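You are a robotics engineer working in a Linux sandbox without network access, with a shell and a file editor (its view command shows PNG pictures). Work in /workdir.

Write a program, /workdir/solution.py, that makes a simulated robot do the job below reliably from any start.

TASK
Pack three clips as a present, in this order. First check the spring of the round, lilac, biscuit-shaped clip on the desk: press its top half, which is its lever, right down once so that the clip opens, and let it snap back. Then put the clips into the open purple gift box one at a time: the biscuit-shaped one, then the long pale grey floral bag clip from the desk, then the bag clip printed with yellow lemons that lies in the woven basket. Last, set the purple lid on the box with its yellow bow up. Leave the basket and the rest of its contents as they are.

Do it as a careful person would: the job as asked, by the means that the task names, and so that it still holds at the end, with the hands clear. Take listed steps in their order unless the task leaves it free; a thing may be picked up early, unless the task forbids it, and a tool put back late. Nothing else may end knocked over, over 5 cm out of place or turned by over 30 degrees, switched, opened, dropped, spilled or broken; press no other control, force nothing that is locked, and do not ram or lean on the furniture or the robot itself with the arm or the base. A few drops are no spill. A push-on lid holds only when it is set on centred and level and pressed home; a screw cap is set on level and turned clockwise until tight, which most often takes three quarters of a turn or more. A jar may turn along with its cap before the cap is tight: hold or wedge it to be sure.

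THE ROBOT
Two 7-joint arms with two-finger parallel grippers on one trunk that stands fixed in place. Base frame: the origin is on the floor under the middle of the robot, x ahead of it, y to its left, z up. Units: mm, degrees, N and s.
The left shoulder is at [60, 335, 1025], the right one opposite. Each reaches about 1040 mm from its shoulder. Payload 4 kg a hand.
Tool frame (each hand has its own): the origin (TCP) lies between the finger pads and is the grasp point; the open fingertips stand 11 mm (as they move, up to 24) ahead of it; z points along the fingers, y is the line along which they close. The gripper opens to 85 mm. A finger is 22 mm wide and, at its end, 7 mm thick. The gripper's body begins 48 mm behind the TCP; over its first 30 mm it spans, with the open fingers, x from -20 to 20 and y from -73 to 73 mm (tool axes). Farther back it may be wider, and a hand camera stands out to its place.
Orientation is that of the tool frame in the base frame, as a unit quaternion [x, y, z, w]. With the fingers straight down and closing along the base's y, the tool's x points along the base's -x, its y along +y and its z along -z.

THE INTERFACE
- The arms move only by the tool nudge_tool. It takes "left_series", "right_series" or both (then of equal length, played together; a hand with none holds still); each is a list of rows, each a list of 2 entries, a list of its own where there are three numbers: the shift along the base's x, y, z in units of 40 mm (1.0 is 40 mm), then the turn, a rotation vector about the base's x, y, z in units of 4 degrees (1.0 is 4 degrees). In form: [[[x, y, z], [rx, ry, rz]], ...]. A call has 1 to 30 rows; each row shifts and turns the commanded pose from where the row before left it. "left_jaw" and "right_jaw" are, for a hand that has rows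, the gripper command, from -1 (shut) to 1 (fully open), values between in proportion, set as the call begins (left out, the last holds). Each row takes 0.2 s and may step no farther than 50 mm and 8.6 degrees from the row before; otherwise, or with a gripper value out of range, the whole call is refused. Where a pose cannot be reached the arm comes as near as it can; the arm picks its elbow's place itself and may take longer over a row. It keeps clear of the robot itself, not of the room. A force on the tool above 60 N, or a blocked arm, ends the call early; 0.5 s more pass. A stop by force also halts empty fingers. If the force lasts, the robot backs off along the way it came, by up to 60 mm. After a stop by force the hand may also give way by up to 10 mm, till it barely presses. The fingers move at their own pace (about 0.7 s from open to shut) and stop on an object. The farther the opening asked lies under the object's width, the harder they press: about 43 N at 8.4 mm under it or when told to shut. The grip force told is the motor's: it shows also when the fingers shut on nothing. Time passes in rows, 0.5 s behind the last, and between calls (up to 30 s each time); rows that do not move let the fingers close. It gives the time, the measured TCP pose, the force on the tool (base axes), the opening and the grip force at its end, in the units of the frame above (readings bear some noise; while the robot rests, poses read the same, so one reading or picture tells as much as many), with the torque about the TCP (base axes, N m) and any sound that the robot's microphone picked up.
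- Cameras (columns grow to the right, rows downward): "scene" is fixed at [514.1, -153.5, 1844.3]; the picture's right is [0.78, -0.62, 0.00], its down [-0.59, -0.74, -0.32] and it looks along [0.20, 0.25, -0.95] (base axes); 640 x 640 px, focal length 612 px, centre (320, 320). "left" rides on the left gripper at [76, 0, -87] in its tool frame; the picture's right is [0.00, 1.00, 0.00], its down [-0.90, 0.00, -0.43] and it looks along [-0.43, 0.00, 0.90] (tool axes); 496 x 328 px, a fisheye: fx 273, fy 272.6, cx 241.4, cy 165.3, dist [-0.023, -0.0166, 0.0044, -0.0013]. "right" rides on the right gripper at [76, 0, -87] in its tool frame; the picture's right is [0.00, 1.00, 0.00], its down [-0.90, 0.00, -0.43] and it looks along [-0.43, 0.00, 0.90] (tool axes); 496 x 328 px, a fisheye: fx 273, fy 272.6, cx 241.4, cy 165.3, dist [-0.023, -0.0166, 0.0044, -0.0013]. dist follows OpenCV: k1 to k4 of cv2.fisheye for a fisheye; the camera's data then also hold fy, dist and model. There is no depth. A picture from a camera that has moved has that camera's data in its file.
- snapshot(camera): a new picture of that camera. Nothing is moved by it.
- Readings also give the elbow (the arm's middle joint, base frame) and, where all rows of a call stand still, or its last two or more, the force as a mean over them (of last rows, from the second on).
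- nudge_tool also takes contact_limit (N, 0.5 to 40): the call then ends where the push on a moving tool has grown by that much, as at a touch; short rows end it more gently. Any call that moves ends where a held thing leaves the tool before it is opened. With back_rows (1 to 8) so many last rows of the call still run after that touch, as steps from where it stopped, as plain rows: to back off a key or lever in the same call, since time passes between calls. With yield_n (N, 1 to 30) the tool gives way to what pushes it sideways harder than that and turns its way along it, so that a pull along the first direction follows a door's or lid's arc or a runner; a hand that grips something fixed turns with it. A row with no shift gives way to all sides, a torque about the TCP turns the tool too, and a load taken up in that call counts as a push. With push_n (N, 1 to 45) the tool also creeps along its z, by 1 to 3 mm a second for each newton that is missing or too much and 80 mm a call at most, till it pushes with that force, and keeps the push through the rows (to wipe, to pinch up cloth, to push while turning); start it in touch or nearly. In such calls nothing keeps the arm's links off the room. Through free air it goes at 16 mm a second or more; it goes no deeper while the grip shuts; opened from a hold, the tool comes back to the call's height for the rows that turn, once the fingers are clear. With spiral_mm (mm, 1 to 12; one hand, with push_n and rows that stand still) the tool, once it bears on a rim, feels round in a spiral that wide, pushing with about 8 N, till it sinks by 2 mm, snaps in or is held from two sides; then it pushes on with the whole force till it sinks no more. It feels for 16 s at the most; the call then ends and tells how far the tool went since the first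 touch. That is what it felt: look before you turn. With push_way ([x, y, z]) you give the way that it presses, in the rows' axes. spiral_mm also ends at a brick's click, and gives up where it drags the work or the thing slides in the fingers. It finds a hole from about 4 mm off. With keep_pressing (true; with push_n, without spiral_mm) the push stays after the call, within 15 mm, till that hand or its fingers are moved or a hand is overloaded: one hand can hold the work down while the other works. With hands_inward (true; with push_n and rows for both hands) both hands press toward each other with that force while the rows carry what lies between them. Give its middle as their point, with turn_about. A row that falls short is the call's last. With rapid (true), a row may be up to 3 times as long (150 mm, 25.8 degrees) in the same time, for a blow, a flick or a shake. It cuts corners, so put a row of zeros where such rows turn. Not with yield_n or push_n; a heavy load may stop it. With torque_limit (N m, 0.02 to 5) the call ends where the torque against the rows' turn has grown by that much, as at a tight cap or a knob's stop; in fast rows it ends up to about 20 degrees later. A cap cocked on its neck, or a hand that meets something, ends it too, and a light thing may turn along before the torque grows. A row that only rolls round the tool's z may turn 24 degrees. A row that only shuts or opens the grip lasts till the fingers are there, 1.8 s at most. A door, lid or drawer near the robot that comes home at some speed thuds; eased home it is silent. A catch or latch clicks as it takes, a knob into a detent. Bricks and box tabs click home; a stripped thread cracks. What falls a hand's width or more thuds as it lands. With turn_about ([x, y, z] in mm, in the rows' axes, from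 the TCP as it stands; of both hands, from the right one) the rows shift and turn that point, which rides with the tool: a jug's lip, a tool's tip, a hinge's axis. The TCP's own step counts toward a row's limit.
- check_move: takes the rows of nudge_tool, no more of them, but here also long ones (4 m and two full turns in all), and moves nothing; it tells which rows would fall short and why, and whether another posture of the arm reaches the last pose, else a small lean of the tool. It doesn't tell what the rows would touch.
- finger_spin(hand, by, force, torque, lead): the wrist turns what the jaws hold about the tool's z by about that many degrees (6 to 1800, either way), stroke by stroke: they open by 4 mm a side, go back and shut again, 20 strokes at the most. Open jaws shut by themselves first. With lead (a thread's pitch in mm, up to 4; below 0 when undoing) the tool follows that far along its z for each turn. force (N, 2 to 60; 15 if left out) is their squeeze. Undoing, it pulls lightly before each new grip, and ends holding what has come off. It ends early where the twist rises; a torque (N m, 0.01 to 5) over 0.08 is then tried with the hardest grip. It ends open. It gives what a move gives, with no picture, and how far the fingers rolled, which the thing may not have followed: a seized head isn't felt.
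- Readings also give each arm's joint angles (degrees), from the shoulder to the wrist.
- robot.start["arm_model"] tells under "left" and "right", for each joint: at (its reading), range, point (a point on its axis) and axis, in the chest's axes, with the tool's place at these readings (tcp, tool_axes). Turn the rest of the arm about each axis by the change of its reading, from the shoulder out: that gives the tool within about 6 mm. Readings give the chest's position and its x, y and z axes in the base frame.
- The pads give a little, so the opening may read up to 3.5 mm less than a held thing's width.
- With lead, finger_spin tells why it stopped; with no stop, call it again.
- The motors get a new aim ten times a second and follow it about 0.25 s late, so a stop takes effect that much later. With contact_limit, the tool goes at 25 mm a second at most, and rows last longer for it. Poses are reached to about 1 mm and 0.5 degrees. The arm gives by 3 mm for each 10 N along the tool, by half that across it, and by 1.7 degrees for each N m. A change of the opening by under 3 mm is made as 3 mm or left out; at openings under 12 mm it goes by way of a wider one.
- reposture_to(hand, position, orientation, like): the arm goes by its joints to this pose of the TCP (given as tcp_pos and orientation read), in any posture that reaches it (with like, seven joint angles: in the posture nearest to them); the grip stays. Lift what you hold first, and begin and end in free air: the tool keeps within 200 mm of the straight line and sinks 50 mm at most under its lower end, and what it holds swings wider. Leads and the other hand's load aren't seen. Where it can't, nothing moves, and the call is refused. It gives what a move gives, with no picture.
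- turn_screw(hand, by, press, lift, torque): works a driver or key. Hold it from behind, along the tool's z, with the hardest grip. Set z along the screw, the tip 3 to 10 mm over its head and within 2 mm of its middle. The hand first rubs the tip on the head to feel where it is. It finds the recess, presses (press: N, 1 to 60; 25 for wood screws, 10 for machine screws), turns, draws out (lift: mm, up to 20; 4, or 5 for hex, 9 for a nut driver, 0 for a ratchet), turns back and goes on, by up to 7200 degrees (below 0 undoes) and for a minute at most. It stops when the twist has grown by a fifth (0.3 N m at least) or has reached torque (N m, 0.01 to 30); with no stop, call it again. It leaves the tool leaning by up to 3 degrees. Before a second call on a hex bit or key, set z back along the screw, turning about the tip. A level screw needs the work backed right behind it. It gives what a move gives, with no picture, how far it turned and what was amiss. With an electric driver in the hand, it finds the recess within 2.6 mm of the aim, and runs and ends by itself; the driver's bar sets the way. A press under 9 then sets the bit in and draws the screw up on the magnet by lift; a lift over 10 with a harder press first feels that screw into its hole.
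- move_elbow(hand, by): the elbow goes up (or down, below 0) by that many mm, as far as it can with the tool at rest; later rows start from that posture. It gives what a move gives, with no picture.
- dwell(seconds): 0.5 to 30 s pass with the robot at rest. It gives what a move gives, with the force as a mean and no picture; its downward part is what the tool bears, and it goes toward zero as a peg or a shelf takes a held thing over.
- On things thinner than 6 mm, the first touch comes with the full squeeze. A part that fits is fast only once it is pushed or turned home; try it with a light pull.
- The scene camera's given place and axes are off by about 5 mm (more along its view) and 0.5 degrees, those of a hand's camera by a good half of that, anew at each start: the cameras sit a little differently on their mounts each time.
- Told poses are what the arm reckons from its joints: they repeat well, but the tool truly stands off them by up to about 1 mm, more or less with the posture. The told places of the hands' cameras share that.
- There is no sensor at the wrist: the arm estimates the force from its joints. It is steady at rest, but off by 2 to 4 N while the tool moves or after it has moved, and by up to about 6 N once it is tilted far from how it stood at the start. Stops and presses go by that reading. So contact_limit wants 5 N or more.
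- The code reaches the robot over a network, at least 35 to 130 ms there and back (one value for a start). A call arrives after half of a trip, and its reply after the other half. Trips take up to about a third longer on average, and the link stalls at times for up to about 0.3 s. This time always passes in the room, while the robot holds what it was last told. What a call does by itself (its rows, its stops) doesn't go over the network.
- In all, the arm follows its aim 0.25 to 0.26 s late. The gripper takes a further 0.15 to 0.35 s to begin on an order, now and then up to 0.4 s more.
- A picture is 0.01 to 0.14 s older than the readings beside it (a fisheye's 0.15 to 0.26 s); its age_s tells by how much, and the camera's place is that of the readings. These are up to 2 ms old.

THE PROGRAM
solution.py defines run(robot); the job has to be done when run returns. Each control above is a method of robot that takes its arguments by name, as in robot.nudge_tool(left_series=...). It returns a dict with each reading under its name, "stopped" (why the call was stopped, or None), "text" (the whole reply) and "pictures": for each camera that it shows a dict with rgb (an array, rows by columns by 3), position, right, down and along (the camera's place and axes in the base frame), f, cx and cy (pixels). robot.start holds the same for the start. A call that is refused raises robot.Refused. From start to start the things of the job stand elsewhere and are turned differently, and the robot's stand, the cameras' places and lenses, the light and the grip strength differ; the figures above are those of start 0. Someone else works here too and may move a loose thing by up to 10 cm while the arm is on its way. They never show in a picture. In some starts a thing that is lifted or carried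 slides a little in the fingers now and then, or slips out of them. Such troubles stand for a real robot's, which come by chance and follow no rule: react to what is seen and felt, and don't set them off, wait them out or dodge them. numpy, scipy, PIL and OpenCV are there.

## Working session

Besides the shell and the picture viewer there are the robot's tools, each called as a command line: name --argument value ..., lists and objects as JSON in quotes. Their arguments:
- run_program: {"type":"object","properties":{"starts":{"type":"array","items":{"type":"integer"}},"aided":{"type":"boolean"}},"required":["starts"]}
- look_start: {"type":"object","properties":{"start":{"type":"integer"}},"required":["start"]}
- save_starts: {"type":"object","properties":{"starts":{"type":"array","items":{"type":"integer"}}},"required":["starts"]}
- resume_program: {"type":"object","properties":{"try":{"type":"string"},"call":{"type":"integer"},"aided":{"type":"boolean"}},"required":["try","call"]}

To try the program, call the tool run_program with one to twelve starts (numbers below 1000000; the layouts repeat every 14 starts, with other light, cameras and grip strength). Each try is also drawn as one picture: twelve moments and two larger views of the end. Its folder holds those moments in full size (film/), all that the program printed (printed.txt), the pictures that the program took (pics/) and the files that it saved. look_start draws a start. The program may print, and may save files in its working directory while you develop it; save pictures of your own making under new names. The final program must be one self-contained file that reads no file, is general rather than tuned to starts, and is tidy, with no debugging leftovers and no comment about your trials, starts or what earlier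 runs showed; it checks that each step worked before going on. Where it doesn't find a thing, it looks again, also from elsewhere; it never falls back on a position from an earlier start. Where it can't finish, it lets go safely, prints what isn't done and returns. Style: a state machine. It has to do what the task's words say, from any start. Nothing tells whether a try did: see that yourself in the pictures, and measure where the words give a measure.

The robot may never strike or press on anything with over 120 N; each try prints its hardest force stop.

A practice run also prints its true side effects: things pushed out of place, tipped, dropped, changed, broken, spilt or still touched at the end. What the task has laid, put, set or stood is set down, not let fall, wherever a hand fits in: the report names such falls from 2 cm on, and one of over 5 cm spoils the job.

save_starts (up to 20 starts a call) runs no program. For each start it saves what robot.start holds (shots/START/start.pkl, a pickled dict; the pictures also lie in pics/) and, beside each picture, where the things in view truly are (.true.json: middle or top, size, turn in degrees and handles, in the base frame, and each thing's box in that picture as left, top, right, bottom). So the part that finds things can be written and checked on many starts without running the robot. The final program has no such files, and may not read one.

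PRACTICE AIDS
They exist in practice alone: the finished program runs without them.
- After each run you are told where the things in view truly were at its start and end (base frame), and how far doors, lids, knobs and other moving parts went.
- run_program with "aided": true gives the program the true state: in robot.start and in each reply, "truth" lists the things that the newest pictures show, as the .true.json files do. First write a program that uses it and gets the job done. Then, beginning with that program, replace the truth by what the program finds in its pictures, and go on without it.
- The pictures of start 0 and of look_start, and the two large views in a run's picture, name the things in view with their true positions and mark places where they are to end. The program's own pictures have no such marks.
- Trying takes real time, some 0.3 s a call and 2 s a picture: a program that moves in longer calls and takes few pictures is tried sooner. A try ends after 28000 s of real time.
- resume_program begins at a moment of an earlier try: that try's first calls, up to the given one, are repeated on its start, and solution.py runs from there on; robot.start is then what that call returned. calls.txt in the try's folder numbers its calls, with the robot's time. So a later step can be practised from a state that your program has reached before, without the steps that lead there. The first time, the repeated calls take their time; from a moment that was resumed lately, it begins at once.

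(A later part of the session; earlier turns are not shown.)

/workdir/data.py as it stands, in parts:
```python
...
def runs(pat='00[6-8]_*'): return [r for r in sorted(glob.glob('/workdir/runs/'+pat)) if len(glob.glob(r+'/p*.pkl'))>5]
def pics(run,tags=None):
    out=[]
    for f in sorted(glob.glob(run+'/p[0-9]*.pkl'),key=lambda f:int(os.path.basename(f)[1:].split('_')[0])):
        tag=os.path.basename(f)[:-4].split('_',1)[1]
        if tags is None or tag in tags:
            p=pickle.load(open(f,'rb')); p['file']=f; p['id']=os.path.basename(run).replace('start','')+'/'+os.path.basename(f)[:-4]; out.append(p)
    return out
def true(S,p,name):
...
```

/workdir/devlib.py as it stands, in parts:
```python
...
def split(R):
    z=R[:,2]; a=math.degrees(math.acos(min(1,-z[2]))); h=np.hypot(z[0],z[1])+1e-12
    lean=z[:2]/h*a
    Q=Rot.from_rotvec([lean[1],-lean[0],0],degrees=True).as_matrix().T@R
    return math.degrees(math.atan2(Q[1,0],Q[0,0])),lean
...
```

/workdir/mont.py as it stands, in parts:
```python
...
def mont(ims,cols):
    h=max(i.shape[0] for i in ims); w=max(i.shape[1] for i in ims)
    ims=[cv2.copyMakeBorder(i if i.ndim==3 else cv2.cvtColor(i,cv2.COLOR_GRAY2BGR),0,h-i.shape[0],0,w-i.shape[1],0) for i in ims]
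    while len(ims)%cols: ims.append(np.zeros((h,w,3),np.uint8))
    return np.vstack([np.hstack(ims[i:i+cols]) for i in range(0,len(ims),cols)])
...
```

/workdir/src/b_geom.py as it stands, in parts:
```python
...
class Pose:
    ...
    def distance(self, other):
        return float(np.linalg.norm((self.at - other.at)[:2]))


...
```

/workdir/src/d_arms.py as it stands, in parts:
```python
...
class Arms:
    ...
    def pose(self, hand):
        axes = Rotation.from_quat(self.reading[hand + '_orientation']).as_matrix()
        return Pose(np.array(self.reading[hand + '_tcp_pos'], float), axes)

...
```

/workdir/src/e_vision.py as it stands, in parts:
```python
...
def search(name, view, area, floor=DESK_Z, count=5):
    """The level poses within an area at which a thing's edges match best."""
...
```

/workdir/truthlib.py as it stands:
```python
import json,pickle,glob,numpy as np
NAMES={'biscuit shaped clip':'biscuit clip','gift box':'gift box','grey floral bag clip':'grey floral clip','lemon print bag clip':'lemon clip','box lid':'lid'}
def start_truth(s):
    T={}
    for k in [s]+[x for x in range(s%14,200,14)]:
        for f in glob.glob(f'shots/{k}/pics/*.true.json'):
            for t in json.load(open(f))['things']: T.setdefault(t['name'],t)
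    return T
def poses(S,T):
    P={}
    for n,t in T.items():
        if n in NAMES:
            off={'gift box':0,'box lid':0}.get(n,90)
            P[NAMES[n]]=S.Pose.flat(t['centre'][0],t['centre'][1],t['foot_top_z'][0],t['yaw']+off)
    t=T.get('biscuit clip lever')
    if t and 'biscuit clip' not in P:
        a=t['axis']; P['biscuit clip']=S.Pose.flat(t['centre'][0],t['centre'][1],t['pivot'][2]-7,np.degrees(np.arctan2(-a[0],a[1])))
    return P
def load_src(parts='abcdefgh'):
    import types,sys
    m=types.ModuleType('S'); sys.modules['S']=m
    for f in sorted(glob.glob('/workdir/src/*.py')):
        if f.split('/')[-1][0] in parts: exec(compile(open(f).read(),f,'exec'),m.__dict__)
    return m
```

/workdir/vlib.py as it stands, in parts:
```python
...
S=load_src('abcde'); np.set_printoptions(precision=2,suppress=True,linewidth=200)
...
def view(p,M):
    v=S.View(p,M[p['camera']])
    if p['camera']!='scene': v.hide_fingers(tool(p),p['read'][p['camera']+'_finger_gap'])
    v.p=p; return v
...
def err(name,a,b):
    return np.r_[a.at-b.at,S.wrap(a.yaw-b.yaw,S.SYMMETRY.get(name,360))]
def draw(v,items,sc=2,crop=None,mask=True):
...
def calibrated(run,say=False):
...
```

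```bash
cd /workdir && cat aid_job.py aid_table.py data.py vlib.py
```

```text
import pickle
NAMES={'biscuit shaped clip':BISCUIT,'gift box':BOX,'grey floral bag clip':GREY,'lemon print bag clip':LEMON,'box lid':LID}
class Spy:
    def __init__(s,robot):
        s.r=robot; s.start=robot.start; s.Refused=robot.Refused; s.T={}; s.n=0; s.last=robot.start; s.tag=''; s.note(robot.start)
    def note(s,rep):
        s.fresh=set()
        for t in rep.get('truth') or []: s.T[t['name']]=t; s.fresh.add(t['name'])
        return rep
    def nudge_tool(s,**kw):
        rep=s.note(s.r.nudge_tool(**kw)); s.last=rep
        for h in HANDS:
            if h+'_series' in kw:
                extra=[x for x in rep['text'].split('\n') if not x.startswith(('left_','right_','chest','clock')) and 'joints allow' not in x]
                hd,l=split_lean(Rotation.from_quat(rep[h+'_orientation']).as_matrix())
                print(f"    {rep['clock']} {h[0]} n{len(kw[h+'_series'])} {rep[h+'_tcp_pos']} h{hd:.0f} l{np.linalg.norm(l):.0f} F{rep[h+'_contact_force']} g{rep[h+'_finger_gap']}/{rep[h+'_grasp_force']} q{np.round(rep[h+'_joint angles']).astype(int).tolist()[3:]}",'CL' if 'contact_limit' in kw else '',extra or '')
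        return rep
    def reposture_to(s,**kw):
        rep=s.r.reposture_to(**kw); s.last=rep; print('REPOSTURE',rep['text']); return rep
    def snapshot(s,camera):
        rep=s.note(s.r.snapshot(camera=camera)); pic=dict(rep['pictures'][camera]); s.n+=1
        pic.update(truth=dict(s.T),fresh=set(s.fresh),camera=camera,tag=s.tag,read={k:v for k,v in s.last.items() if k not in('pictures','truth','text','arm_model')})
        pickle.dump(pic,open(f'p{s.n:02d}_{s.tag}.pkl','wb'))
        return rep
    def true(s,name):
        if name==BISCUIT:
            t=s.T['biscuit clip lever']; a=t['axis']
            return Pose.flat(t['pivot'][0],t['pivot'][1],t['pivot'][2]-7,np.degrees(np.arctan2(-a[0],a[1])))
        t=s.T[[k for k,v in NAMES.items() if v==name][0]]
        return Pose.flat(t['centre'][0],t['centre'][1],t['foot_top_z'][0],t['yaw']+(0 if name in(BOX,LID) else 90))

def run(robot):
    np.set_printoptions(precision=1,suppress=True)
    R=Spy(robot); A=Arms(R)
    def shoot(cam,tag): R.tag=tag; R.snapshot(camera=cam)
    def other(h): return HANDS[h=='left']
    def look(h,target,height,tag,az=0,off=0,swing=None):
        v=plan_view(h,A.pose(h),target+UP*height+off*direction(az),target,swing)
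        if not v: print('no view',tag); return False
        A.park(other(h))
        try: A.travel(h,v.tool,gap=FULL_GAP)
        except Setback as e: print('SETBACK view',e); A.park(h); return False
        shoot(h,tag); return True
    def rel(h,n,tag):
        k=[k for k,v in NAMES.items() if v==n][0]; t=R.T[k]
        print('  in hand',tag,n,A.pose(h).local(t['centre']),'yaw',round(wrap(R.true(n).yaw-split_lean(A.pose(h).axes)[0]),1),'tilt',t['tilt'],'z',t['foot_top_z'],k in R.fresh)
    bx=R.T['gift box']['centre'] if 'gift box' in R.T else R.T['box lid']['centre']
    key='gift box' if 'gift box' in R.T else 'box lid'
    lay=min(TABLE,key=lambda T:np.linalg.norm(np.array(T[key]['centre'])-bx))
    for k,v in lay.items(): R.T.setdefault(k,v)
    rng=np.random.default_rng(int(abs(robot.start['pictures']['scene']['position'][0])*10))
    A.park(*HANDS); shoot('scene','scene')
    hb='left' if R.true(BISCUIT).at[1]>20 else 'right'
    box=R.true(BOX)
    for hh in sorted(HANDS,key=lambda x:x==hb):
        for sw in (-80,0,80): look(hh,R.true(BOX).at+UP*BOX_HEIGHT,190 if sw else 150,'box',swing=sw)
    b=R.true(BISCUIT)
    look(hb,b.at,250,'biscuit')
    b=R.true(BISCUIT); rad=bearing(b.at-SHOULDER[hb])
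    for az in (-125,-45,45,125): look(hb,b.at+UP*10,175,'biscuitside',rad+az,140)
    b=R.true(BISCUIT); things={BOX:R.true(BOX),LID:R.true(LID)}
    h,tool=plan_press(b,things); print('PRESS',h,tool.at,'tail',b.yaw)
    A.park(other(h)); A.travel(h,tool.at_height(TRAVEL_Z),gap=0); shoot(h,'presshover')
    A.feel_to(h,tool.shifted(UP*14)); A.settle(h,tool.shifted(UP*14)); shoot(h,'pressready')
    A.shift(h,-UP*16,rest=2); 
    for k in range(5):
        z=A.pose(h).at[2]; print('  z over end',round(z-tool.at[2],1),R.T['biscuit clip lever']['now'])
        A.shift(h,-UP*3,rest=2)
        if z-A.pose(h).at[2]<0.7: break
    shoot(h,'pressed'); print('  z over end',round(A.pose(h).at[2]-tool.at[2],1),R.T['biscuit clip lever']['now'])
    A.shift(h,UP*40); shoot(h,'released'); A.rise(h)
    packed={}
    for n in CLIPS+(LID,):
        hl={BISCUIT:h,GREY:'right',LEMON:'left',LID:'right'}[n]; tag=n.split()[0]
        for attempt in range(4):
            try:
                if n!=BISCUIT: A.park(other(hl))
                if n==LID:
                    look(hl,R.true(BOX).at+UP*BOX_HEIGHT,170,'box',swing=0)
                shoot('scene','scene')
                if n==LEMON:
                    look(hl,(R.true(n).at if 'lemon print bag clip' in R.T else np.array([830,283,769]))+[20,-35,0],300,'basket')
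                look(hl,R.true(n).at,240 if n!=LID else 270,tag)
                for again in range(2):
                    pose=R.true(n); box=R.true(BOX); things={BOX:box,LID:R.true(LID)}; things.pop(n,None)
                    if n==LEMON and pose.at[2]>765:
                        if attempt==0 and again==0: basket=Pose.flat(pose.at[0]+125,pose.at[1]-48,760,0)
                        things[BASKET]=basket
                    g=plan_transfer(n,pose,things,box,packed); h=g.hand
                    hd,l=split_lean(g.tool.axes); print('PICK',n,h,g.tool.at,'rel',round(wrap(hd-pose.yaw)),'lean',turn_z(-hd)@l,'gap',g.gap,'cost',round(g.cost,1))
                    A.park(other(h)); A.travel(h,g.tool.at_height(TRAVEL_Z),gap=g.gap); shoot(h,tag+'hover')
                    if R.true(n).distance(pose)<3: break
                left,stop=A.feel_to(h,g.tool.shifted(UP*30))
                if stop: raise Setback(stop)
                shoot(h,tag+'near'); A.settle(h,g.tool.shifted(UP*30))
                left,stop=A.feel_to(h,g.tool); print('  left',round(left,1))
                if left>4: raise Setback(stop)
                shoot(h,tag+'down')
                A.set_gap(h,g.width-8); rel(h,n,'shut')
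                if A.squeeze(h)<5: raise Setback('empty')
                A.move(h,g.tool.shifted(UP*25)); A.rise(h,TRAVEL_Z+(20 if n==LID else 0)); shoot(h,tag+'held'); rel(h,n,'lifted')
                k=[k for k,v in NAMES.items() if v==n][0]
                centre=np.array([0,0,{BISCUIT:4,LID:26}.get(n,5.5)])
                print('  planned',g.held.apply(centre)[0],'yaw',round(wrap((A.pose(h)@g.held).yaw-split_lean(A.pose(h).axes)[0]),1),'tilt',round((A.pose(h)@g.held).tilt,1))
                if n==LID:
                    box=R.true(BOX); p=plan_capping(h,g.held,box)
                    side=p.tool.axes[:,1]*np.sign(p.tool.axes[:,1]@(A.pose(h).at-box.at))
                    A.travel(h,p.tool.shifted(side*200).at_height(TRAVEL_Z+60),height=TRAVEL_Z+30); shoot(h,'boxside'); rel(h,n,'side')
                    A.move(h,p.tool.shifted(-side*200).at_height(TRAVEL_Z+60)); shoot(h,'boxside')
                    for trial in range(4):
                        t=R.T[k]; cur=A.pose(h); ax=(cur@g.held).axes; ax=turn_z(wrap(t['yaw']-bearing(ax[:,0])))@ax
                        held=cur.inverse()@Pose(np.array(t['centre'])-ax@centre,ax)
                        bb=R.true(BOX)
                        if trial<1: bb=bb.nudged([*(rng.uniform(1,3)*direction(rng.uniform(0,360))),0,0,rng.uniform(-1,1)])
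                        p=plan_capping(h,held,bb)
                        A.move(h,p.tool.at_height(TRAVEL_Z+50)); A.move(h,p.tool.shifted(UP*36)); A.settle(h,p.tool.shifted(UP*36),0.5); shoot(h,'lidover'); rel(h,n,'over')
                        print('  CAP lid in box frame',R.true(BOX).local(R.T[k]['centre']),'yaw',wrap(R.T[k]['yaw']-R.T['gift box']['yaw'],90),'tilt',R.T[k]['tilt'],'box',R.T['gift box']['centre'])
                        left,stop=A.feel_to(h,p.tool.shifted(-UP*6),10); shoot(h,'lidon'); print('  CAP left',round(left-6,1),R.true(BOX).local(R.T[k]['centre']),'tilt',R.T[k]['tilt'],'box',R.T['gift box']['centre']); rel(h,n,'on')
                        if left-6<5: break
                        A.shift(h,UP*45); shoot(h,'lidup'); print('  box z',R.T['gift box']['foot_top_z'])
                    A.set_gap(h,40); A.shift(h,UP*45); look(h,R.true(LID).at+UP*30,200,'capped')
                    break
                box=R.true(BOX); p=plan_stowing(n,h,g.held,g.width,box,packed)
                A.travel(h,p.tool.at_height(TRAVEL_Z+10)); shoot(h,tag+'overbox'); rel(h,n,'overbox')
                if R.true(BOX).distance(box)>3:
                    box=R.true(BOX); p=plan_stowing(n,h,g.held,g.width,box,packed); A.travel(h,p.tool.at_height(TRAVEL_Z+10)); shoot(h,tag+'overbox')
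                c=p.tool@g.held; print('STOW',p.tool.at,'clip',c.at,round(c.yaw),'tilt',round(c.tilt),'cost',round(p.cost,1))
                left,stop=A.feel_to(h,p.tool); print('  left',round(left,1)); shoot(h,tag+'inbox'); rel(h,n,'inbox')
                A.set_gap(h,min(85,A.gap(h)+9)); rel(h,n,'let go')
                A.move(h,A.pose(h).shifted(UP*25)); A.rise(h)
                look(h,R.true(BOX).at+UP*50,230,tag+'packed'); packed[n]=R.true(n); print('  packed',packed[n].at,packed[n].yaw,R.T[k]['tilt'],'box',R.true(BOX).at)
                break
            except Setback as e:
                print('SETBACK',e); shoot(h,'setback'); A.set_gap(h,min(85,A.gap(h)+9)); A.rise(h); A.park(*HANDS); shoot('scene','lost'); print('  now',R.T[[k for k,v in NAMES.items() if v==n][0]])
    A.park(*HANDS); shoot('scene','end'); print('-'*1500)
TABLE=[{'biscuit clip lever': {'centre': [608.0, 132.0, 770.0], 'axis': [0.41, -0.91, 0.0], 'pivot': [608.0, 132.0, 767.0], 'now': -0.0}, 'biscuit shaped clip': {'centre': [609.0, 132.0, 764.0], 'yaw': 114.0, 'tilt': 0, 'foot_top_z': [760.0, 768.0]}, 'gift box': {'centre': [681.0, -85.0, 808.0], 'yaw': 3.0, 'tilt': 0, 'foot_top_z': [760.0, 857.0]}, 'grey floral bag clip': {'centre': [889.0, -149.0, 765.0], 'yaw': 103.0, 'tilt': 0, 'foot_top_z': [760.0, 771.0]}, 'lemon print bag clip': {'centre': [880.0, 333.0, 775.0], 'yaw': -69.0, 'tilt': 0, 'foot_top_z': [769.0, 780.0]}, 'box lid': {'centre': [667.0, -306.0, 786.0], 'yaw': -77.0, 'tilt': 0, 'foot_top_z': [760.0, 812.0]}}, {'biscuit clip lever': {'centre': [618.0, 125.0, 770.0], 'axis': [-0.63, 0.77, 0.0], 'pivot': [618.0, 126.0, 767.0], 'now': -0.0}, 'biscuit shaped clip': {'centre': [617.0, 125.0, 764.0], 'yaw': -51.0, 'tilt': 0, 'foot_top_z': [760.0, 768.0]}, 'gift box': {'centre': [495.0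, 35.0, 808.0], 'yaw': -7.0, 'tilt': 0, 'foot_top_z': [760.0, 857.0]}, 'grey floral bag clip': {'centre': [776.0, -86.0, 765.0], 'yaw': -163.0, 'tilt': 0, 'foot_top_z': [760.0, 771.0]}, 'lemon print bag clip': {'centre': [780.0, 333.0, 775.0], 'yaw': -69.0, 'tilt': 0, 'foot_top_z': [769.0, 780.0]}, 'box lid': {'centre': [571.0, -292.0, 786.0], 'yaw': -166.0, 'tilt': 0, 'foot_top_z': [760.0, 812.0]}}, {'biscuit clip lever': {'centre': [714.0, 95.0, 770.0], 'axis': [-0.06, -1.0, 0.0], 'pivot': [714.0, 95.0, 767.0], 'now': -0.0}, 'gift box': {'centre': [668.0, -56.0, 808.0], 'yaw': 39.0, 'tilt': 0, 'foot_top_z': [760.0, 857.0]}, 'grey floral bag clip': {'centre': [810.0, -78.0, 765.0], 'yaw': -167.0, 'tilt': 0, 'foot_top_z': [760.0, 771.0]}, 'lemon print bag clip': {'centre': [880.0, 333.0, 775.0], 'yaw': -69.0, 'tilt': 0, 'foot_top_z': [769.0, 780.0]}, 'box lid': {'centre': [787.0, -449.0, 786.0], 'yaw': -14.0, 'tilt': 0, 'foot_top_z': [760.0, 812.0]}, 'biscuit shaped clip': {'centre': [715.0, 95.0, 764.0], 'yaw': 87.0, 'tilt': 0, 'foot_top_z': [760.0, 768.0]}}, {'biscuit clip lever': {'centre': [487.0, 104.0, 770.0], 'axis': [-0.88, -0.47, 0.0], 'pivot': [487.0, 104.0, 767.0], 'now': -0.0}, 'biscuit shaped clip': {'centre': [487.0, 103.0, 764.0], 'yaw': 28.0, 'tilt': 0, 'foot_top_z': [760.0, 768.0]}, 'gift box': {'centre': [574.0, -87.0, 808.0], 'yaw': 5.0, 'tilt': 0, 'foot_top_z': [760.0, 857.0]}, 'grey floral bag clip': {'centre': [742.0, -176.0, 765.0], 'yaw': -124.0, 'tilt': 0, 'foot_top_z': [760.0, 771.0]}, 'lemon print bag clip': {'centre': [780.0, 233.0, 775.0], 'yaw': -69.0, 'tilt': 0, 'foot_top_z': [769.0, 780.0]}, 'box lid': {'centre': [487.0, -324.0, 786.0], 'yaw': -30.0, 'tilt': 0, 'foot_top_z': [760.0, 812.0]}}, {'biscuit clip lever': {'centre': [641.0, 159.0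, 770.0], 'axis': [-0.71, 0.71, 0.0], 'pivot': [641.0, 160.0, 767.0], 'now': -0.0}, 'biscuit shaped clip': {'centre': [640.0, 159.0, 764.0], 'yaw': -45.0, 'tilt': 0, 'foot_top_z': [760.0, 768.0]}, 'gift box': {'centre': [597.0, -5.0, 808.0], 'yaw': 138.0, 'tilt': 0, 'foot_top_z': [760.0, 857.0]}, 'grey floral bag clip': {'centre': [763.0, -39.0, 765.0], 'yaw': 111.0, 'tilt': 0, 'foot_top_z': [760.0, 771.0]}, 'lemon print bag clip': {'centre': [830.0, 283.0, 775.0], 'yaw': -69.0, 'tilt': 0, 'foot_top_z': [769.0, 780.0]}, 'box lid': {'centre': [670.0, -245.0, 786.0], 'yaw': -143.0, 'tilt': 0, 'foot_top_z': [760.0, 812.0]}}, {'biscuit clip lever': {'centre': [683.0, 171.0, 770.0], 'axis': [0.73, 0.69, 0.0], 'pivot': [683.0, 171.0, 767.0], 'now': -0.0}, 'biscuit shaped clip': {'centre': [682.0, 172.0, 764.0], 'yaw': -137.0, 'tilt': 0, 'foot_top_z': [760.0, 768.0]}, 'gift box': {'centre': [602.0, -22.0, 808.0], 'yaw': -84.0, 'tilt': 0, 'foot_top_z': [760.0, 857.0]}, 'lemon print bag clip': {'centre': [830.0, 283.0, 775.0], 'yaw': -69.0, 'tilt': 0, 'foot_top_z': [769.0, 780.0]}, 'box lid': {'centre': [770.0, -263.0, 786.0], 'yaw': 170.0, 'tilt': 0, 'foot_top_z': [760.0, 812.0]}, 'grey floral bag clip': {'centre': [738.0, -80.0, 765.0], 'yaw': -62.0, 'tilt': 0, 'foot_top_z': [760.0, 771.0]}, 'grey floral bag clip lever': {'centre': [735.0, -81.0, 772.0], 'axis': [-0.47, 0.88, 0.0], 'pivot': [734.0, -82.0, 771.0], 'now': -0.0}}, {'biscuit clip lever': {'centre': [665.0, 96.0, 770.0], 'axis': [-0.63, 0.78, 0.0], 'pivot': [665.0, 96.0, 767.0], 'now': -0.0}, 'biscuit shaped clip': {'centre': [664.0, 96.0, 764.0], 'yaw': -51.0, 'tilt': 0, 'foot_top_z': [760.0, 768.0]}, 'gift box': {'centre': [707.0, -166.0, 808.0], 'yaw': -107.0, 'tilt': 0, 'foot_top_z': [760.0, 857.0]}, 'grey floral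 bag clip': {'centre': [848.0, -185.0, 765.0], 'yaw': -26.0, 'tilt': 0, 'foot_top_z': [760.0, 771.0]}, 'lemon print bag clip': {'centre': [880.0, 283.0, 775.0], 'yaw': -69.0, 'tilt': 0, 'foot_top_z': [769.0, 780.0]}, 'box lid': {'centre': [699.0, -495.0, 786.0], 'yaw': 134.0, 'tilt': 0, 'foot_top_z': [760.0, 812.0]}}, {'biscuit clip lever': {'centre': [487.0, 140.0, 770.0], 'axis': [-0.97, -0.22, 0.0], 'pivot': [487.0, 140.0, 767.0], 'now': -0.0}, 'biscuit shaped clip': {'centre': [487.0, 139.0, 764.0], 'yaw': 13.0, 'tilt': 0, 'foot_top_z': [760.0, 768.0]}, 'gift box': {'centre': [534.0, -63.0, 808.0], 'yaw': 80.0, 'tilt': 0, 'foot_top_z': [760.0, 857.0]}, 'grey floral bag clip': {'centre': [684.0, -137.0, 765.0], 'yaw': -103.0, 'tilt': 0, 'foot_top_z': [760.0, 771.0]}, 'lemon print bag clip': {'centre': [780.0, 333.0, 775.0], 'yaw': -69.0, 'tilt': 0, 'foot_top_z': [769.0, 780.0]}, 'box lid': {'centre': [500.0, -260.0, 786.0], 'yaw': 117.0, 'tilt': 0, 'foot_top_z': [760.0, 812.0]}, 'grey floral bag clip lever': {'centre': [681.0, -137.0, 772.0], 'axis': [0.23, 0.97, 0.0], 'pivot': [680.0, -136.0, 771.0], 'now': -0.0}}, {'biscuit clip lever': {'centre': [557.0, 115.0, 770.0], 'axis': [0.99, -0.16, 0.0], 'pivot': [557.0, 115.0, 767.0], 'now': -0.0}, 'gift box': {'centre': [541.0, -23.0, 808.0], 'yaw': 166.0, 'tilt': 0, 'foot_top_z': [760.0, 857.0]}, 'grey floral bag clip': {'centre': [804.0, -186.0, 765.0], 'yaw': -142.0, 'tilt': 0, 'foot_top_z': [760.0, 771.0]}, 'lemon print bag clip': {'centre': [830.0, 283.0, 775.0], 'yaw': -69.0, 'tilt': 0, 'foot_top_z': [769.0, 780.0]}, 'box lid': {'centre': [731.0, -527.0, 786.0], 'yaw': 102.0, 'tilt': 0, 'foot_top_z': [760.0, 812.0]}}, {'biscuit clip lever': {'centre': [569.0, 25.0, 770.0], 'axis': [0.76, -0.65, 0.0], 'pivot': [568.0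, 25.0, 767.0], 'now': -0.0}, 'gift box': {'centre': [546.0, -128.0, 808.0], 'yaw': -16.0, 'tilt': 0, 'foot_top_z': [760.0, 857.0]}, 'grey floral bag clip': {'centre': [830.0, -219.0, 765.0], 'yaw': 71.0, 'tilt': 0, 'foot_top_z': [760.0, 771.0]}, 'lemon print bag clip': {'centre': [830.0, 233.0, 775.0], 'yaw': -69.0, 'tilt': 0, 'foot_top_z': [769.0, 780.0]}, 'box lid': {'centre': [731.0, -503.0, 786.0], 'yaw': -142.0, 'tilt': 0, 'foot_top_z': [760.0, 812.0]}}, {'biscuit clip lever': {'centre': [715.0, 64.0, 770.0], 'axis': [-0.23, 0.97, 0.0], 'pivot': [715.0, 64.0, 767.0], 'now': -0.0}, 'biscuit shaped clip': {'centre': [714.0, 64.0, 764.0], 'yaw': -77.0, 'tilt': 0, 'foot_top_z': [760.0, 768.0]}, 'gift box': {'centre': [661.0, -145.0, 808.0], 'yaw': 97.0, 'tilt': 0, 'foot_top_z': [760.0, 857.0]}, 'grey floral bag clip': {'centre': [803.0, -176.0, 765.0], 'yaw': -60.0, 'tilt': 0, 'foot_top_z': [760.0, 771.0]}, 'box lid': {'centre': [635.0, -462.0, 786.0], 'yaw': 49.0, 'tilt': 0, 'foot_top_z': [760.0, 812.0]}, 'lemon print bag clip': {'centre': [880, 283, 775], 'yaw': -69.0, 'tilt': 0, 'foot_top_z': [769.0, 780.0]}}, {'biscuit clip lever': {'centre': [685.0, 73.0, 770.0], 'axis': [0.25, -0.97, 0.0], 'pivot': [685.0, 73.0, 767.0], 'now': -0.0}, 'biscuit shaped clip': {'centre': [686.0, 73.0, 764.0], 'yaw': 104.0, 'tilt': 0, 'foot_top_z': [760.0, 768.0]}, 'gift box': {'centre': [578.0, -40.0, 808.0], 'yaw': 89.0, 'tilt': 0, 'foot_top_z': [760.0, 857.0]}, 'grey floral bag clip': {'centre': [762.0, -146.0, 765.0], 'yaw': -160.0, 'tilt': 0, 'foot_top_z': [760.0, 771.0]}, 'box lid': {'centre': [759.0, -377.0, 786.0], 'yaw': 11.0, 'tilt': 0, 'foot_top_z': [760.0, 813.0]}, 'lemon print bag clip': {'centre': [830, 333, 775], 'yaw': -69.0, 'tilt': 0, 'foot_top_z': [769.0, 780.0]}},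 {'biscuit clip lever': {'centre': [733.0, -20.0, 770.0], 'axis': [0.61, -0.79, 0.0], 'pivot': [733.0, -20.0, 767.0], 'now': -0.0}, 'gift box': {'centre': [600.0, -64.0, 808.0], 'yaw': -123.0, 'tilt': 0, 'foot_top_z': [760.0, 857.0]}, 'grey floral bag clip': {'centre': [785.0, -194.0, 765.0], 'yaw': 64.0, 'tilt': 0, 'foot_top_z': [760.0, 771.0]}, 'lemon print bag clip': {'centre': [880.0, 283.0, 775.0], 'yaw': -69.0, 'tilt': 0, 'foot_top_z': [769.0, 780.0]}, 'box lid': {'centre': [766.0, -425.0, 786.0], 'yaw': 160.0, 'tilt': 0, 'foot_top_z': [760.0, 812.0]}}, {'biscuit clip lever': {'centre': [480.0, 102.0, 770.0], 'axis': [0.97, -0.24, 0.0], 'pivot': [480.0, 102.0, 767.0], 'now': -0.0}, 'biscuit shaped clip': {'centre': [480.0, 103.0, 764.0], 'yaw': 166.0, 'tilt': 0, 'foot_top_z': [760.0, 768.0]}, 'gift box': {'centre': [504.0, -31.0, 808.0], 'yaw': -65.0, 'tilt': 0, 'foot_top_z': [760.0, 857.0]}, 'grey floral bag clip': {'centre': [735.0, -217.0, 765.0], 'yaw': 38.0, 'tilt': 0, 'foot_top_z': [760.0, 771.0]}, 'lemon print bag clip': {'centre': [780.0, 233.0, 775.0], 'yaw': -69.0, 'tilt': 0, 'foot_top_z': [769.0, 780.0]}, 'box lid': {'centre': [500.0, -275.0, 786.0], 'yaw': 39.0, 'tilt': 0, 'foot_top_z': [760.0, 812.0]}, 'grey floral bag clip lever': {'centre': [736.0, -219.0, 772.0], 'axis': [-0.79, -0.61, 0.0], 'pivot': [737.0, -220.0, 771.0], 'now': -0.0}}]
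import pickle,glob,os,numpy as np
from truthlib import NAMES
KEY={v:k for k,v in NAMES.items()}
def runs(pat='00[6-8]_*'): return [r for r in sorted(glob.glob('/workdir/runs/'+pat)) if len(glob.glob(r+'/p*.pkl'))>5]
def pics(run,tags=None):
    out=[]
    for f in sorted(glob.glob(run+'/p[0-9]*.pkl'),key=lambda f:int(os.path.basename(f)[1:].split('_')[0])):
        tag=os.path.basename(f)[:-4].split('_',1)[1]
        if tags is None or tag in tags:
            p=pickle.load(open(f,'rb')); p['file']=f; p['id']=os.path.basename(run).replace('start','')+'/'+os.path.basename(f)[:-4]; out.append(p)
    return out
def true(S,p,name):
    T=p['truth']
    if name==S.BISCUIT:
        t=T['biscuit clip lever']; a=t['axis']
        return S.Pose.flat(t['pivot'][0],t['pivot'][1],t['pivot'][2]-7,np.degrees(np.arctan2(-a[0],a[1])))
    t=T[KEY[name]]; h={S.LID:26,S.BOX:48}.get(name,5.5)
    z=t['foot_top_z'][0] if t['tilt']==0 else t['centre'][2]-h
    return S.Pose.flat(t['centre'][0],t['centre'][1],z,t['yaw']+(0 if name in(S.BOX,S.LID) else 90))
import cv2,numpy as np
from data import *; from mont import mont; from truthlib import load_src
S=load_src('abcde'); np.set_printoptions(precision=2,suppress=True,linewidth=200)
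def tool(p):
    h=p['camera']; return S.Pose(np.array(p['read'][h+'_tcp_pos'],float),S.Rotation.from_quat(p['read'][h+'_orientation']).as_matrix())
def view(p,M):
    v=S.View(p,M[p['camera']])
    if p['camera']!='scene': v.hide_fingers(tool(p),p['read'][p['camera']+'_finger_gap'])
    v.p=p; return v
def mounts(): return {'left':S.Mount(),'right':S.Mount(),'scene':S.Mount()}
def err(name,a,b):
    return np.r_[a.at-b.at,S.wrap(a.yaw-b.yaw,S.SYMMETRY.get(name,360))]
def draw(v,items,sc=2,crop=None,mask=True):
    i=v.p['rgb'][:,:,::-1].astype(float)
    if crop is not None:
        c,h=crop; uv=np.round(v.project(c)).astype(int); x0,y0=uv-h
        sub=i[max(y0,0):max(y0+2*h,1),max(x0,0):max(x0+2*h,1)]
        if sub.size: i=i*min(4,255/max(np.percentile(sub,99),1))
    i=np.clip(i,0,255).astype(np.uint8)
    if mask: i[(v.free==0)&(cv2.dilate(v.free,np.ones((3,3),np.uint8))>0)]=(255,0,0)
    if crop is not None: i=cv2.warpAffine(i,np.array([[1,0,-x0],[0,1,-y0]],float),(2*h,2*h))
    else: x0=y0=0
    i=cv2.resize(i,None,fx=sc,fy=sc,interpolation=cv2.INTER_CUBIC)
    for name,pose,col in items:
        for e in S.EDGES[name]:
            for u in (v.project(pose.apply(e.points))-[x0,y0]+.5)*sc-.5: cv2.circle(i,tuple(np.round(u*8).astype(int).tolist()),8,col,-1,cv2.LINE_AA,3)
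    cv2.putText(i,v.p['id'],(2,12),0,.4,(0,255,0)); return i
def calibrated(run,say=False):
    M=mounts(); P=pics(run,('box',))[:6]
    for h in S.HANDS:
        Q=[p for p in P if p['camera']==h]; b=true(S,Q[0],S.BOX)
        Q=[p for p in Q if true(S,p,S.BOX).distance(b)<3]
        s=S.fit(S.BOX,b,[view(p,M) for p in Q],reaches=(12,9,6,4,3,2,2,2),calibrate=True)
        if say: print(run[-8:],h,len(Q),'err',err(S.BOX,s.pose,b),'sc %.2f'%s.score,M[h].offset,np.sqrt(np.diag(np.linalg.inv(M[h].information))))
    return M
```

```bash
cd /workdir && cat mont.py truthlib.py t_scene.py t_col.py; ls runs/008_start2; python - <<'E'
from vlib import *
r='/workdir/runs/008_start2'
P=pics(r)
ims=[]
for p in P:
    i=cv2.resize(p['rgb'][:,:,::-1],(330,218)); i=np.ascontiguousarray(i); cv2.putText(i,p['id'].split('/')[1],(2,12),0,.45,(0,255,0)); ims.append(i)
while len(ims)%6: ims.append(ims[0]*0)
rows=[np.hstack(ims[k:k+6]) for k in range(0,len(ims),6)]
cv2.imwrite('tmp/all.png',np.vstack(rows))
E
```

```text
import sys,pickle,numpy as np,cv2,glob,os
def load(p):
    if p.endswith('.pkl'): return pickle.load(open(p,'rb'))['rgb'][:,:,::-1].copy()
    return cv2.imread(p)
def mont(ims,cols):
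    h=max(i.shape[0] for i in ims); w=max(i.shape[1] for i in ims)
    ims=[cv2.copyMakeBorder(i if i.ndim==3 else cv2.cvtColor(i,cv2.COLOR_GRAY2BGR),0,h-i.shape[0],0,w-i.shape[1],0) for i in ims]
    while len(ims)%cols: ims.append(np.zeros((h,w,3),np.uint8))
    return np.vstack([np.hstack(ims[i:i+cols]) for i in range(0,len(ims),cols)])
if __name__=='__main__':
    out,cols,sc=sys.argv[1],int(sys.argv[2]),float(sys.argv[3])
    ims=[]
    for p in sys.argv[4:]:
        i=load(p); i=cv2.resize(i,None,fx=sc,fy=sc,interpolation=cv2.INTER_CUBIC if sc>1 else cv2.INTER_AREA)
        cv2.putText(i,os.path.basename(p)[:-4],(3,14),0,.5,(0,255,0),1); ims.append(i)
    cv2.imwrite(out,mont(ims,cols))
import json,pickle,glob,numpy as np
NAMES={'biscuit shaped clip':'biscuit clip','gift box':'gift box','grey floral bag clip':'grey floral clip','lemon print bag clip':'lemon clip','box lid':'lid'}
def start_truth(s):
    T={}
    for k in [s]+[x for x in range(s%14,200,14)]:
        for f in glob.glob(f'shots/{k}/pics/*.true.json'):
            for t in json.load(open(f))['things']: T.setdefault(t['name'],t)
    return T
def poses(S,T):
    P={}
    for n,t in T.items():
        if n in NAMES:
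            off={'gift box':0,'box lid':0}.get(n,90)
            P[NAMES[n]]=S.Pose.flat(t['centre'][0],t['centre'][1],t['foot_top_z'][0],t['yaw']+off)
    t=T.get('biscuit clip lever')
    if t and 'biscuit clip' not in P:
        a=t['axis']; P['biscuit clip']=S.Pose.flat(t['centre'][0],t['centre'][1],t['pivot'][2]-7,np.degrees(np.arctan2(-a[0],a[1])))
    return P
def load_src(parts='abcdefgh'):
    import types,sys
    m=types.ModuleType('S'); sys.modules['S']=m
    for f in sorted(glob.glob('/workdir/src/*.py')):
        if f.split('/')[-1][0] in parts: exec(compile(open(f).read(),f,'exec'),m.__dict__)
    return m
from vlib import *
import time,sys
def scenes():
    for r in runs():
        yield pics(r,('scene',))[0]
for name in [getattr(S,a) for a in sys.argv[1:]]:
    print(name)
    for p in scenes():
        v=view(p,mounts()); t0=time.time()
        t=true(S,p,S.LEMON).shifted([125,-48,-9]) if name==S.BASKET else true(S,p,name)
        C=S.search(name,v,S.DESK_AREA,769 if name==S.LEMON else 760); t1=time.time()-t0
        F=[S.fit(name,c.pose,[v],reaches=(3,2,2)) for c in C]
        print(p['id'][:8].ljust(8),'%.1fs'%t1,' '.join(('*' if c.pose.distance(t)<30 else ' ')+'%.2f/%.2f'%(c.score,f.score) for c,f in zip(C,F)),*[err(name,f.pose,t)[[0,1,3]].round() for f in F if f.pose.distance(t)<30][:1],*[f.pose.at[:2].round() for f in F if f.pose.distance(t)>30][:1])
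from vlib import *
def col(v,P):
    px=v.project(P)[None]; k=v.sample(v.free,px)[0]>0
    return np.log(v.sample(v.rgb,px)[0][k])
def st(c): 
    if len(c)<5: return [np.nan]*6
    y=(c[:,0]+c[:,1])/2-c[:,2]
    return [np.median(c@S.LIGHT),np.median(c@S.PURPLE),np.median(c@S.COOL),np.std(c@S.LIGHT),np.std(y),np.percentile(y,90)-np.percentile(y,20)]
x,y=S.grid(np.arange(-33,4,1.5),np.arange(-10,11,1.5)); body=np.c_[x,y,S.clip_top(S.GREY,x)]
x,y=S.grid(np.arange(-12,13,2),np.arange(-12,13,2)); disc=np.c_[x,y,0*x+11]
x,y=S.grid(np.arange(-60,61,6),np.arange(-60,61,6)); k=abs(x)>14; top=np.c_[x,y,0*x+30][k&(abs(y)>20)]; fl=np.c_[x,y,0*x+96]
ring=np.vstack([r*S.direction(np.arange(0,360,5.)) for r in(52,56)])
R={}
for r in runs()[1:]:
    M=calibrated(r); first=True
    for p in pics(r,('scene','box','biscuit','biscuithover','biscuitnear','grey','greyhover','greynear','lemon','lemonhover','lemonnear','lid','biscuitpacked','greypacked','lemonpacked','greyheld','lemonheld')):
        v=view(p,M); tag=p['tag']
        if tag=='scene' and not first: continue
        first=False
        for name,P in((S.BISCUIT,disc),(S.GREY,body),(S.LEMON,body),(S.LID,top),(S.BOX,fl)):
            if tag!='scene' and not tag.startswith({S.BOX:'box'}.get(name,name.split()[0])): continue
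            t=true(S,p,name)
            if tag=='scene': t=S.fit(name,S.search(name,v,[(t.at[0]-25,t.at[0]+25),(t.at[1]-25,t.at[1]+25)],t.at[2],1)[0].pose,[v],reaches=(3,2,2)).pose
            R.setdefault((name,tag),[]).append(st(col(v,t.apply(P))))
            if name==S.GREY and tag in('scene','grey'): R.setdefault(('desk',tag),[]).append(st(col(v,t.apply(ring))))
print('light purple cool sdlight sdyellow yellowspan')
for k in sorted(R):
    A=np.array(R[k]); print(str(k).ljust(38),'  '.join('%5.2f..%5.2f'%(a,b) for a,b in zip(np.nanmin(A,0),np.nanmax(A,0))))
calls.txt
film
film.png
p01_scene.pkl
p02_box.pkl
p03_box.pkl
p04_box.pkl
p05_box.pkl
p06_box.pkl
p07_box.pkl
p08_biscuit.pkl
p09_biscuitside.pkl
p10_biscuitside.pkl
p11_biscuitside.pkl
p12_biscuitside.pkl
p13_presshover.pkl
p14_pressready.pkl
p15_pressed.pkl
p16_released.pkl
p17_scene.pkl
p18_biscuit.pkl
p19_biscuithover.pkl
p20_biscuitnear.pkl
p21_biscuitdown.pkl
p22_biscuitheld.pkl
p23_biscuitoverbox.pkl
p24_biscuitinbox.pkl
p25_biscuitpacked.pkl
p26_scene.pkl
p27_grey.pkl
p28_greyhover.pkl
p29_greynear.pkl
p30_greydown.pkl
p31_greyheld.pkl
p32_greyoverbox.pkl
p33_greyinbox.pkl
p34_greypacked.pkl
p35_scene.pkl
p36_basket.pkl
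p37_lemon.pkl
p38_lemonhover.pkl
p39_lemonnear.pkl
p40_lemondown.pkl
p41_lemonheld.pkl
p42_lemonoverbox.pkl
p43_lemoninbox.pkl
p44_lemonpacked.pkl
p45_box.pkl
p46_scene.pkl
p47_lid.pkl
p48_lidhover.pkl
p49_lidnear.pkl
p50_liddown.pkl
p51_lidheld.pkl
p52_boxside.pkl
p53_boxside.pkl
p54_lidover.pkl
p55_lidon.pkl
p56_capped.pkl
p57_end.pkl
pics
printed.txt
solution.py
```

View /workdir/tmp/all.png

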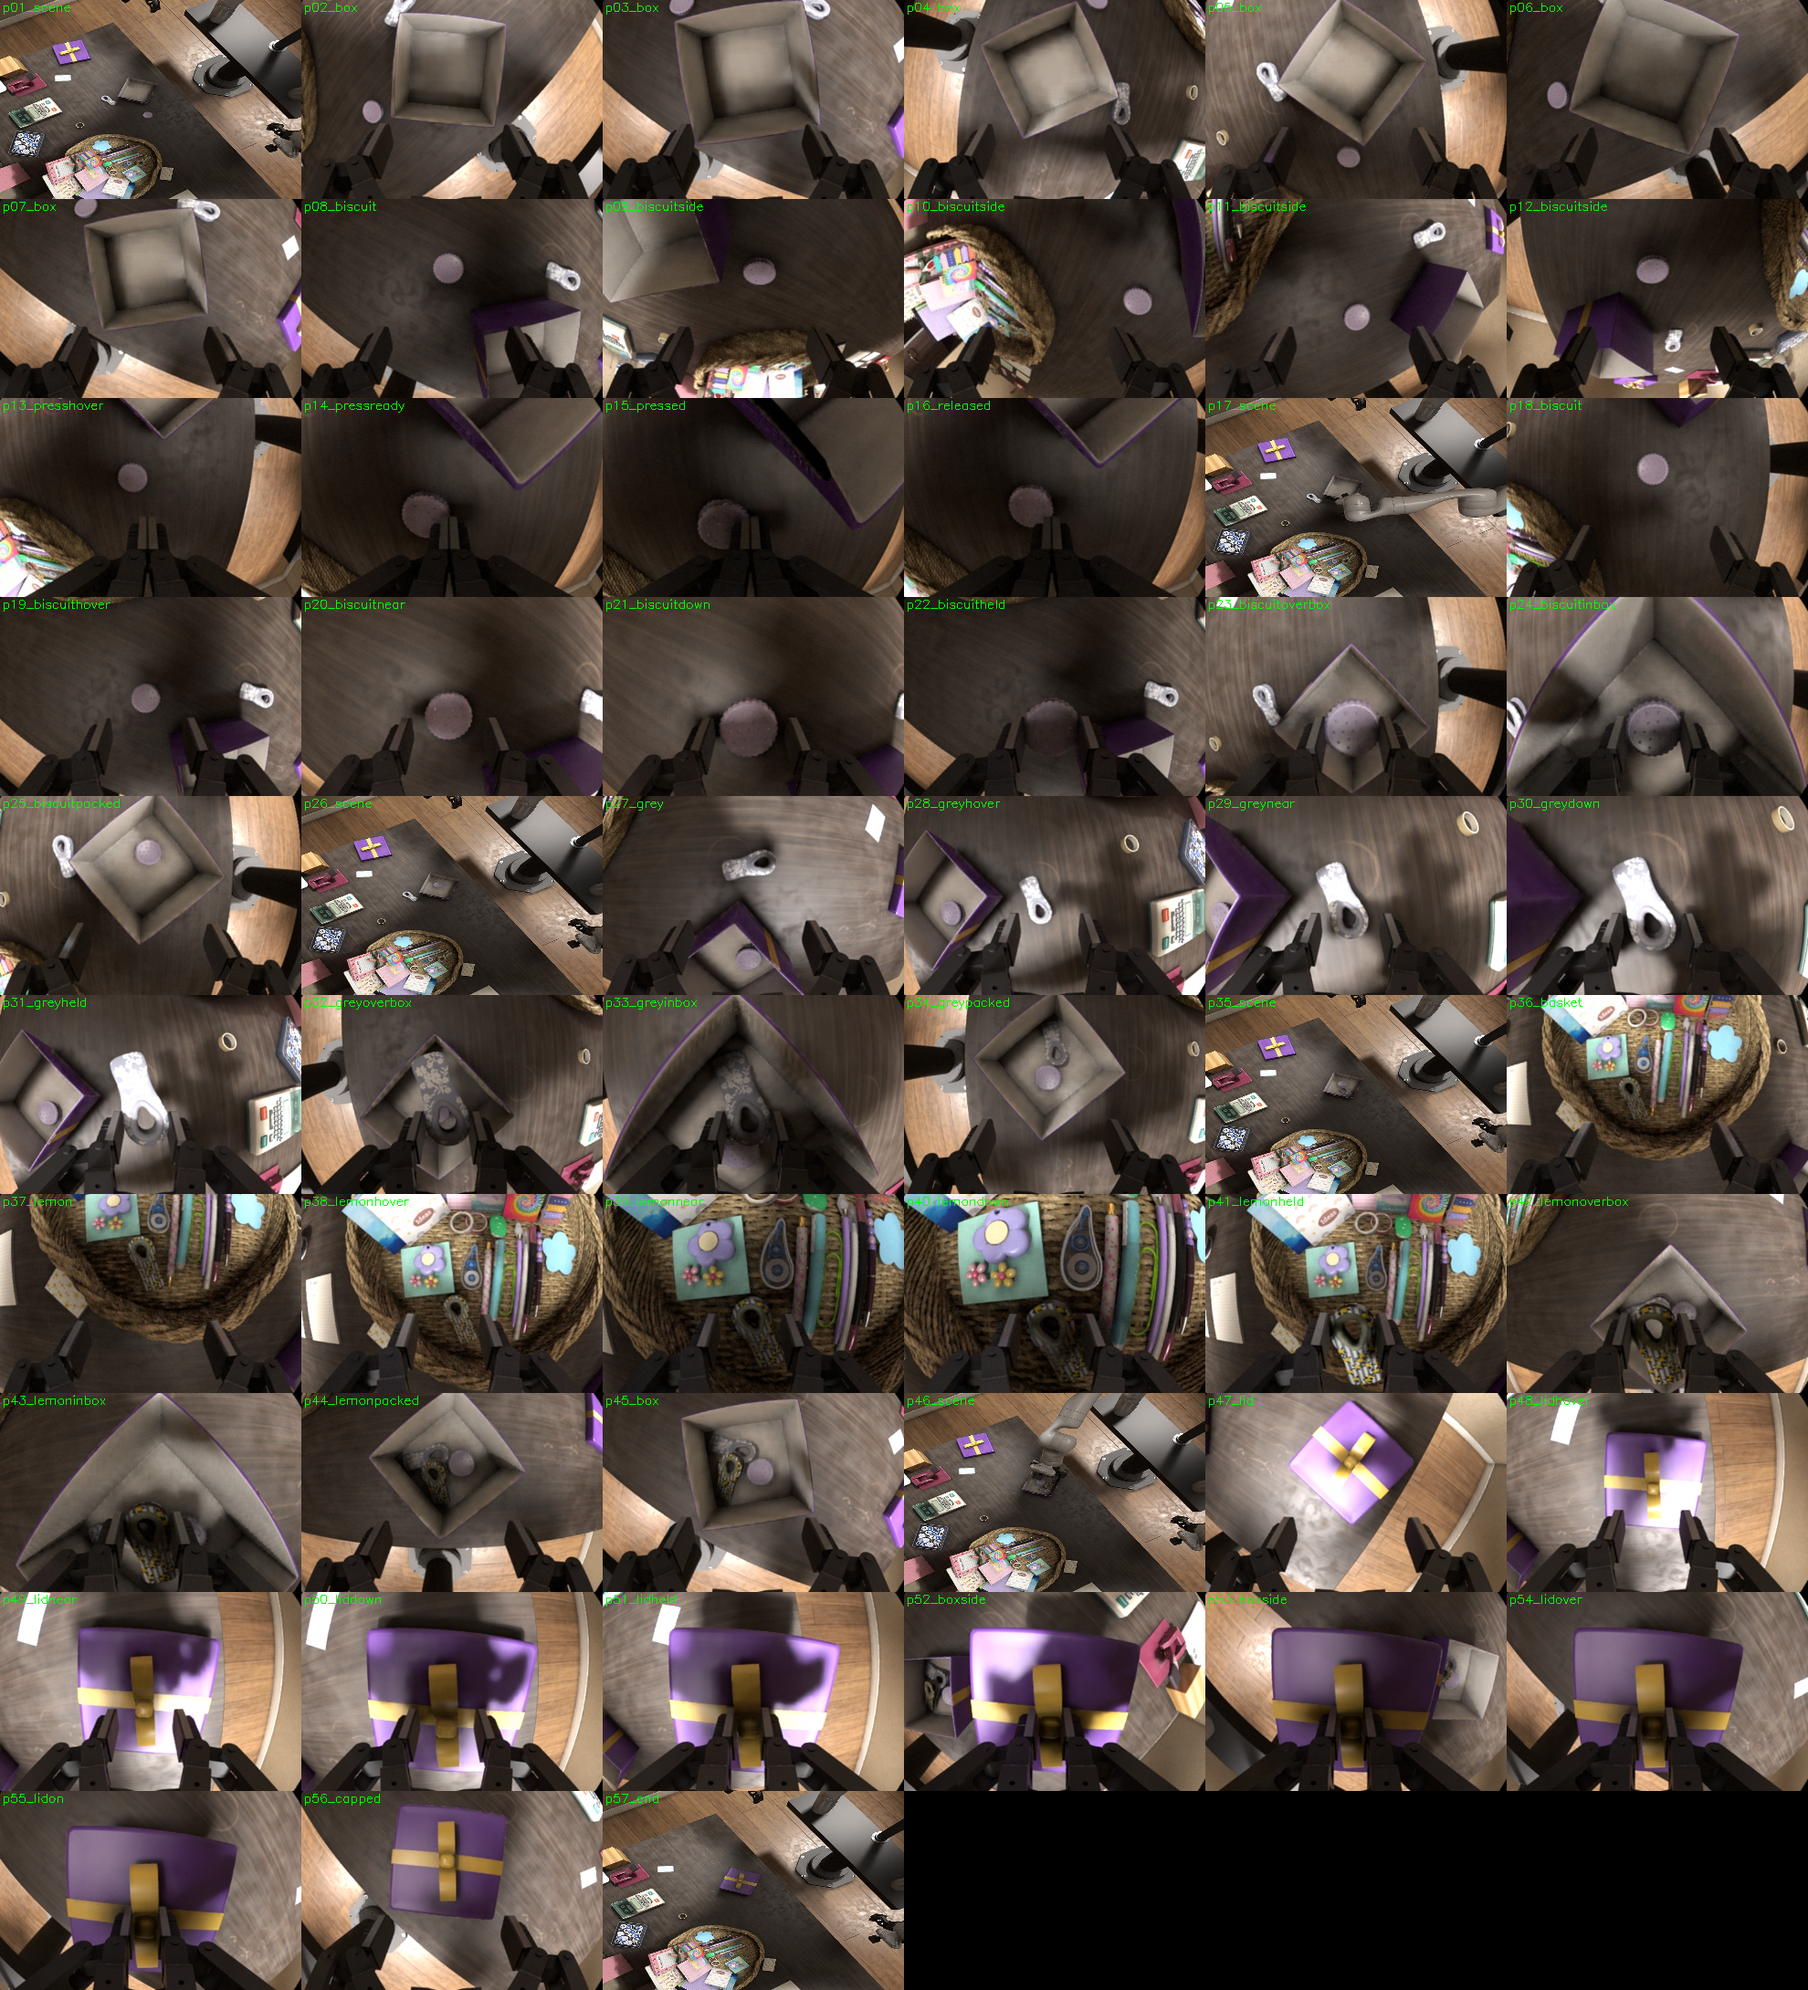

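```bash
cd /workdir && cat > t_hand.py <<'E'
from vlib import *
import time,sys,pickle,os
name=getattr(S,sys.argv[1]); tags=sys.argv[2].split(','); half=float(sys.argv[3]) if len(sys.argv)>3 else 60
ims=[]
for r in runs():
    M=calibrated(r)
    for p in pics(r,tags):
        v=view(p,M); t=true(S,p,name); t0=time.time()
        C=S.search(name,v,[(t.at[0]-half,t.at[0]+half),(t.at[1]-half,t.at[1]+half)],t.at[2],3)
        F=[S.fit(name,c.pose,[v],reaches=(5,4,3,2,2)) for c in C]
        ft=S.fit(name,t,[v],reaches=(5,4,3,2,2))
        ok=lambda f: f.pose.distance(t)<6 and (name==S.BISCUIT or abs(err(name,f.pose,t)[3])<12)
        print(p['id'].ljust(26),'%.1fs'%(time.time()-t0),' '.join(('*' if ok(f) else ' ')+'%.2f/%.2f'%(c.score,f.score) for c,f in zip(C,F)),'|',err(name,ft.pose,t)[[0,1,3]].round(1),'%.2f seen %.2f'%(ft.score,ft.seen))
        ims.append(draw(v,[(name,ft.pose,(0,255,0))],2,(t.at,60 if 'near' in p['tag'] or 'held' in p['tag'] else 45)) if name not in(S.LID,S.BOX) else draw(v,[(name,ft.pose,(0,255,0))],1))
cv2.imwrite('tmp/hand.png',mont(ims,9 if name not in(S.LID,S.BOX) else 4))
E
python t_hand.py LEMON lemon,lemonhover,lemonnear
```

```text
Traceback (most recent call last):
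  File "/workdir/t_hand.py", line 6, in <module>
    M=calibrated(r)
  File "/workdir/vlib.py", line 31, in calibrated
    Q=[p for p in P if p['camera']==h]; b=true(S,Q[0],S.BOX)
                                                 ~^^^
IndexError: list index out of range
```

View /workdir/tmp/hand.png

```text
The path /workdir/tmp/hand.png does not exist. Please provide a valid path.
```

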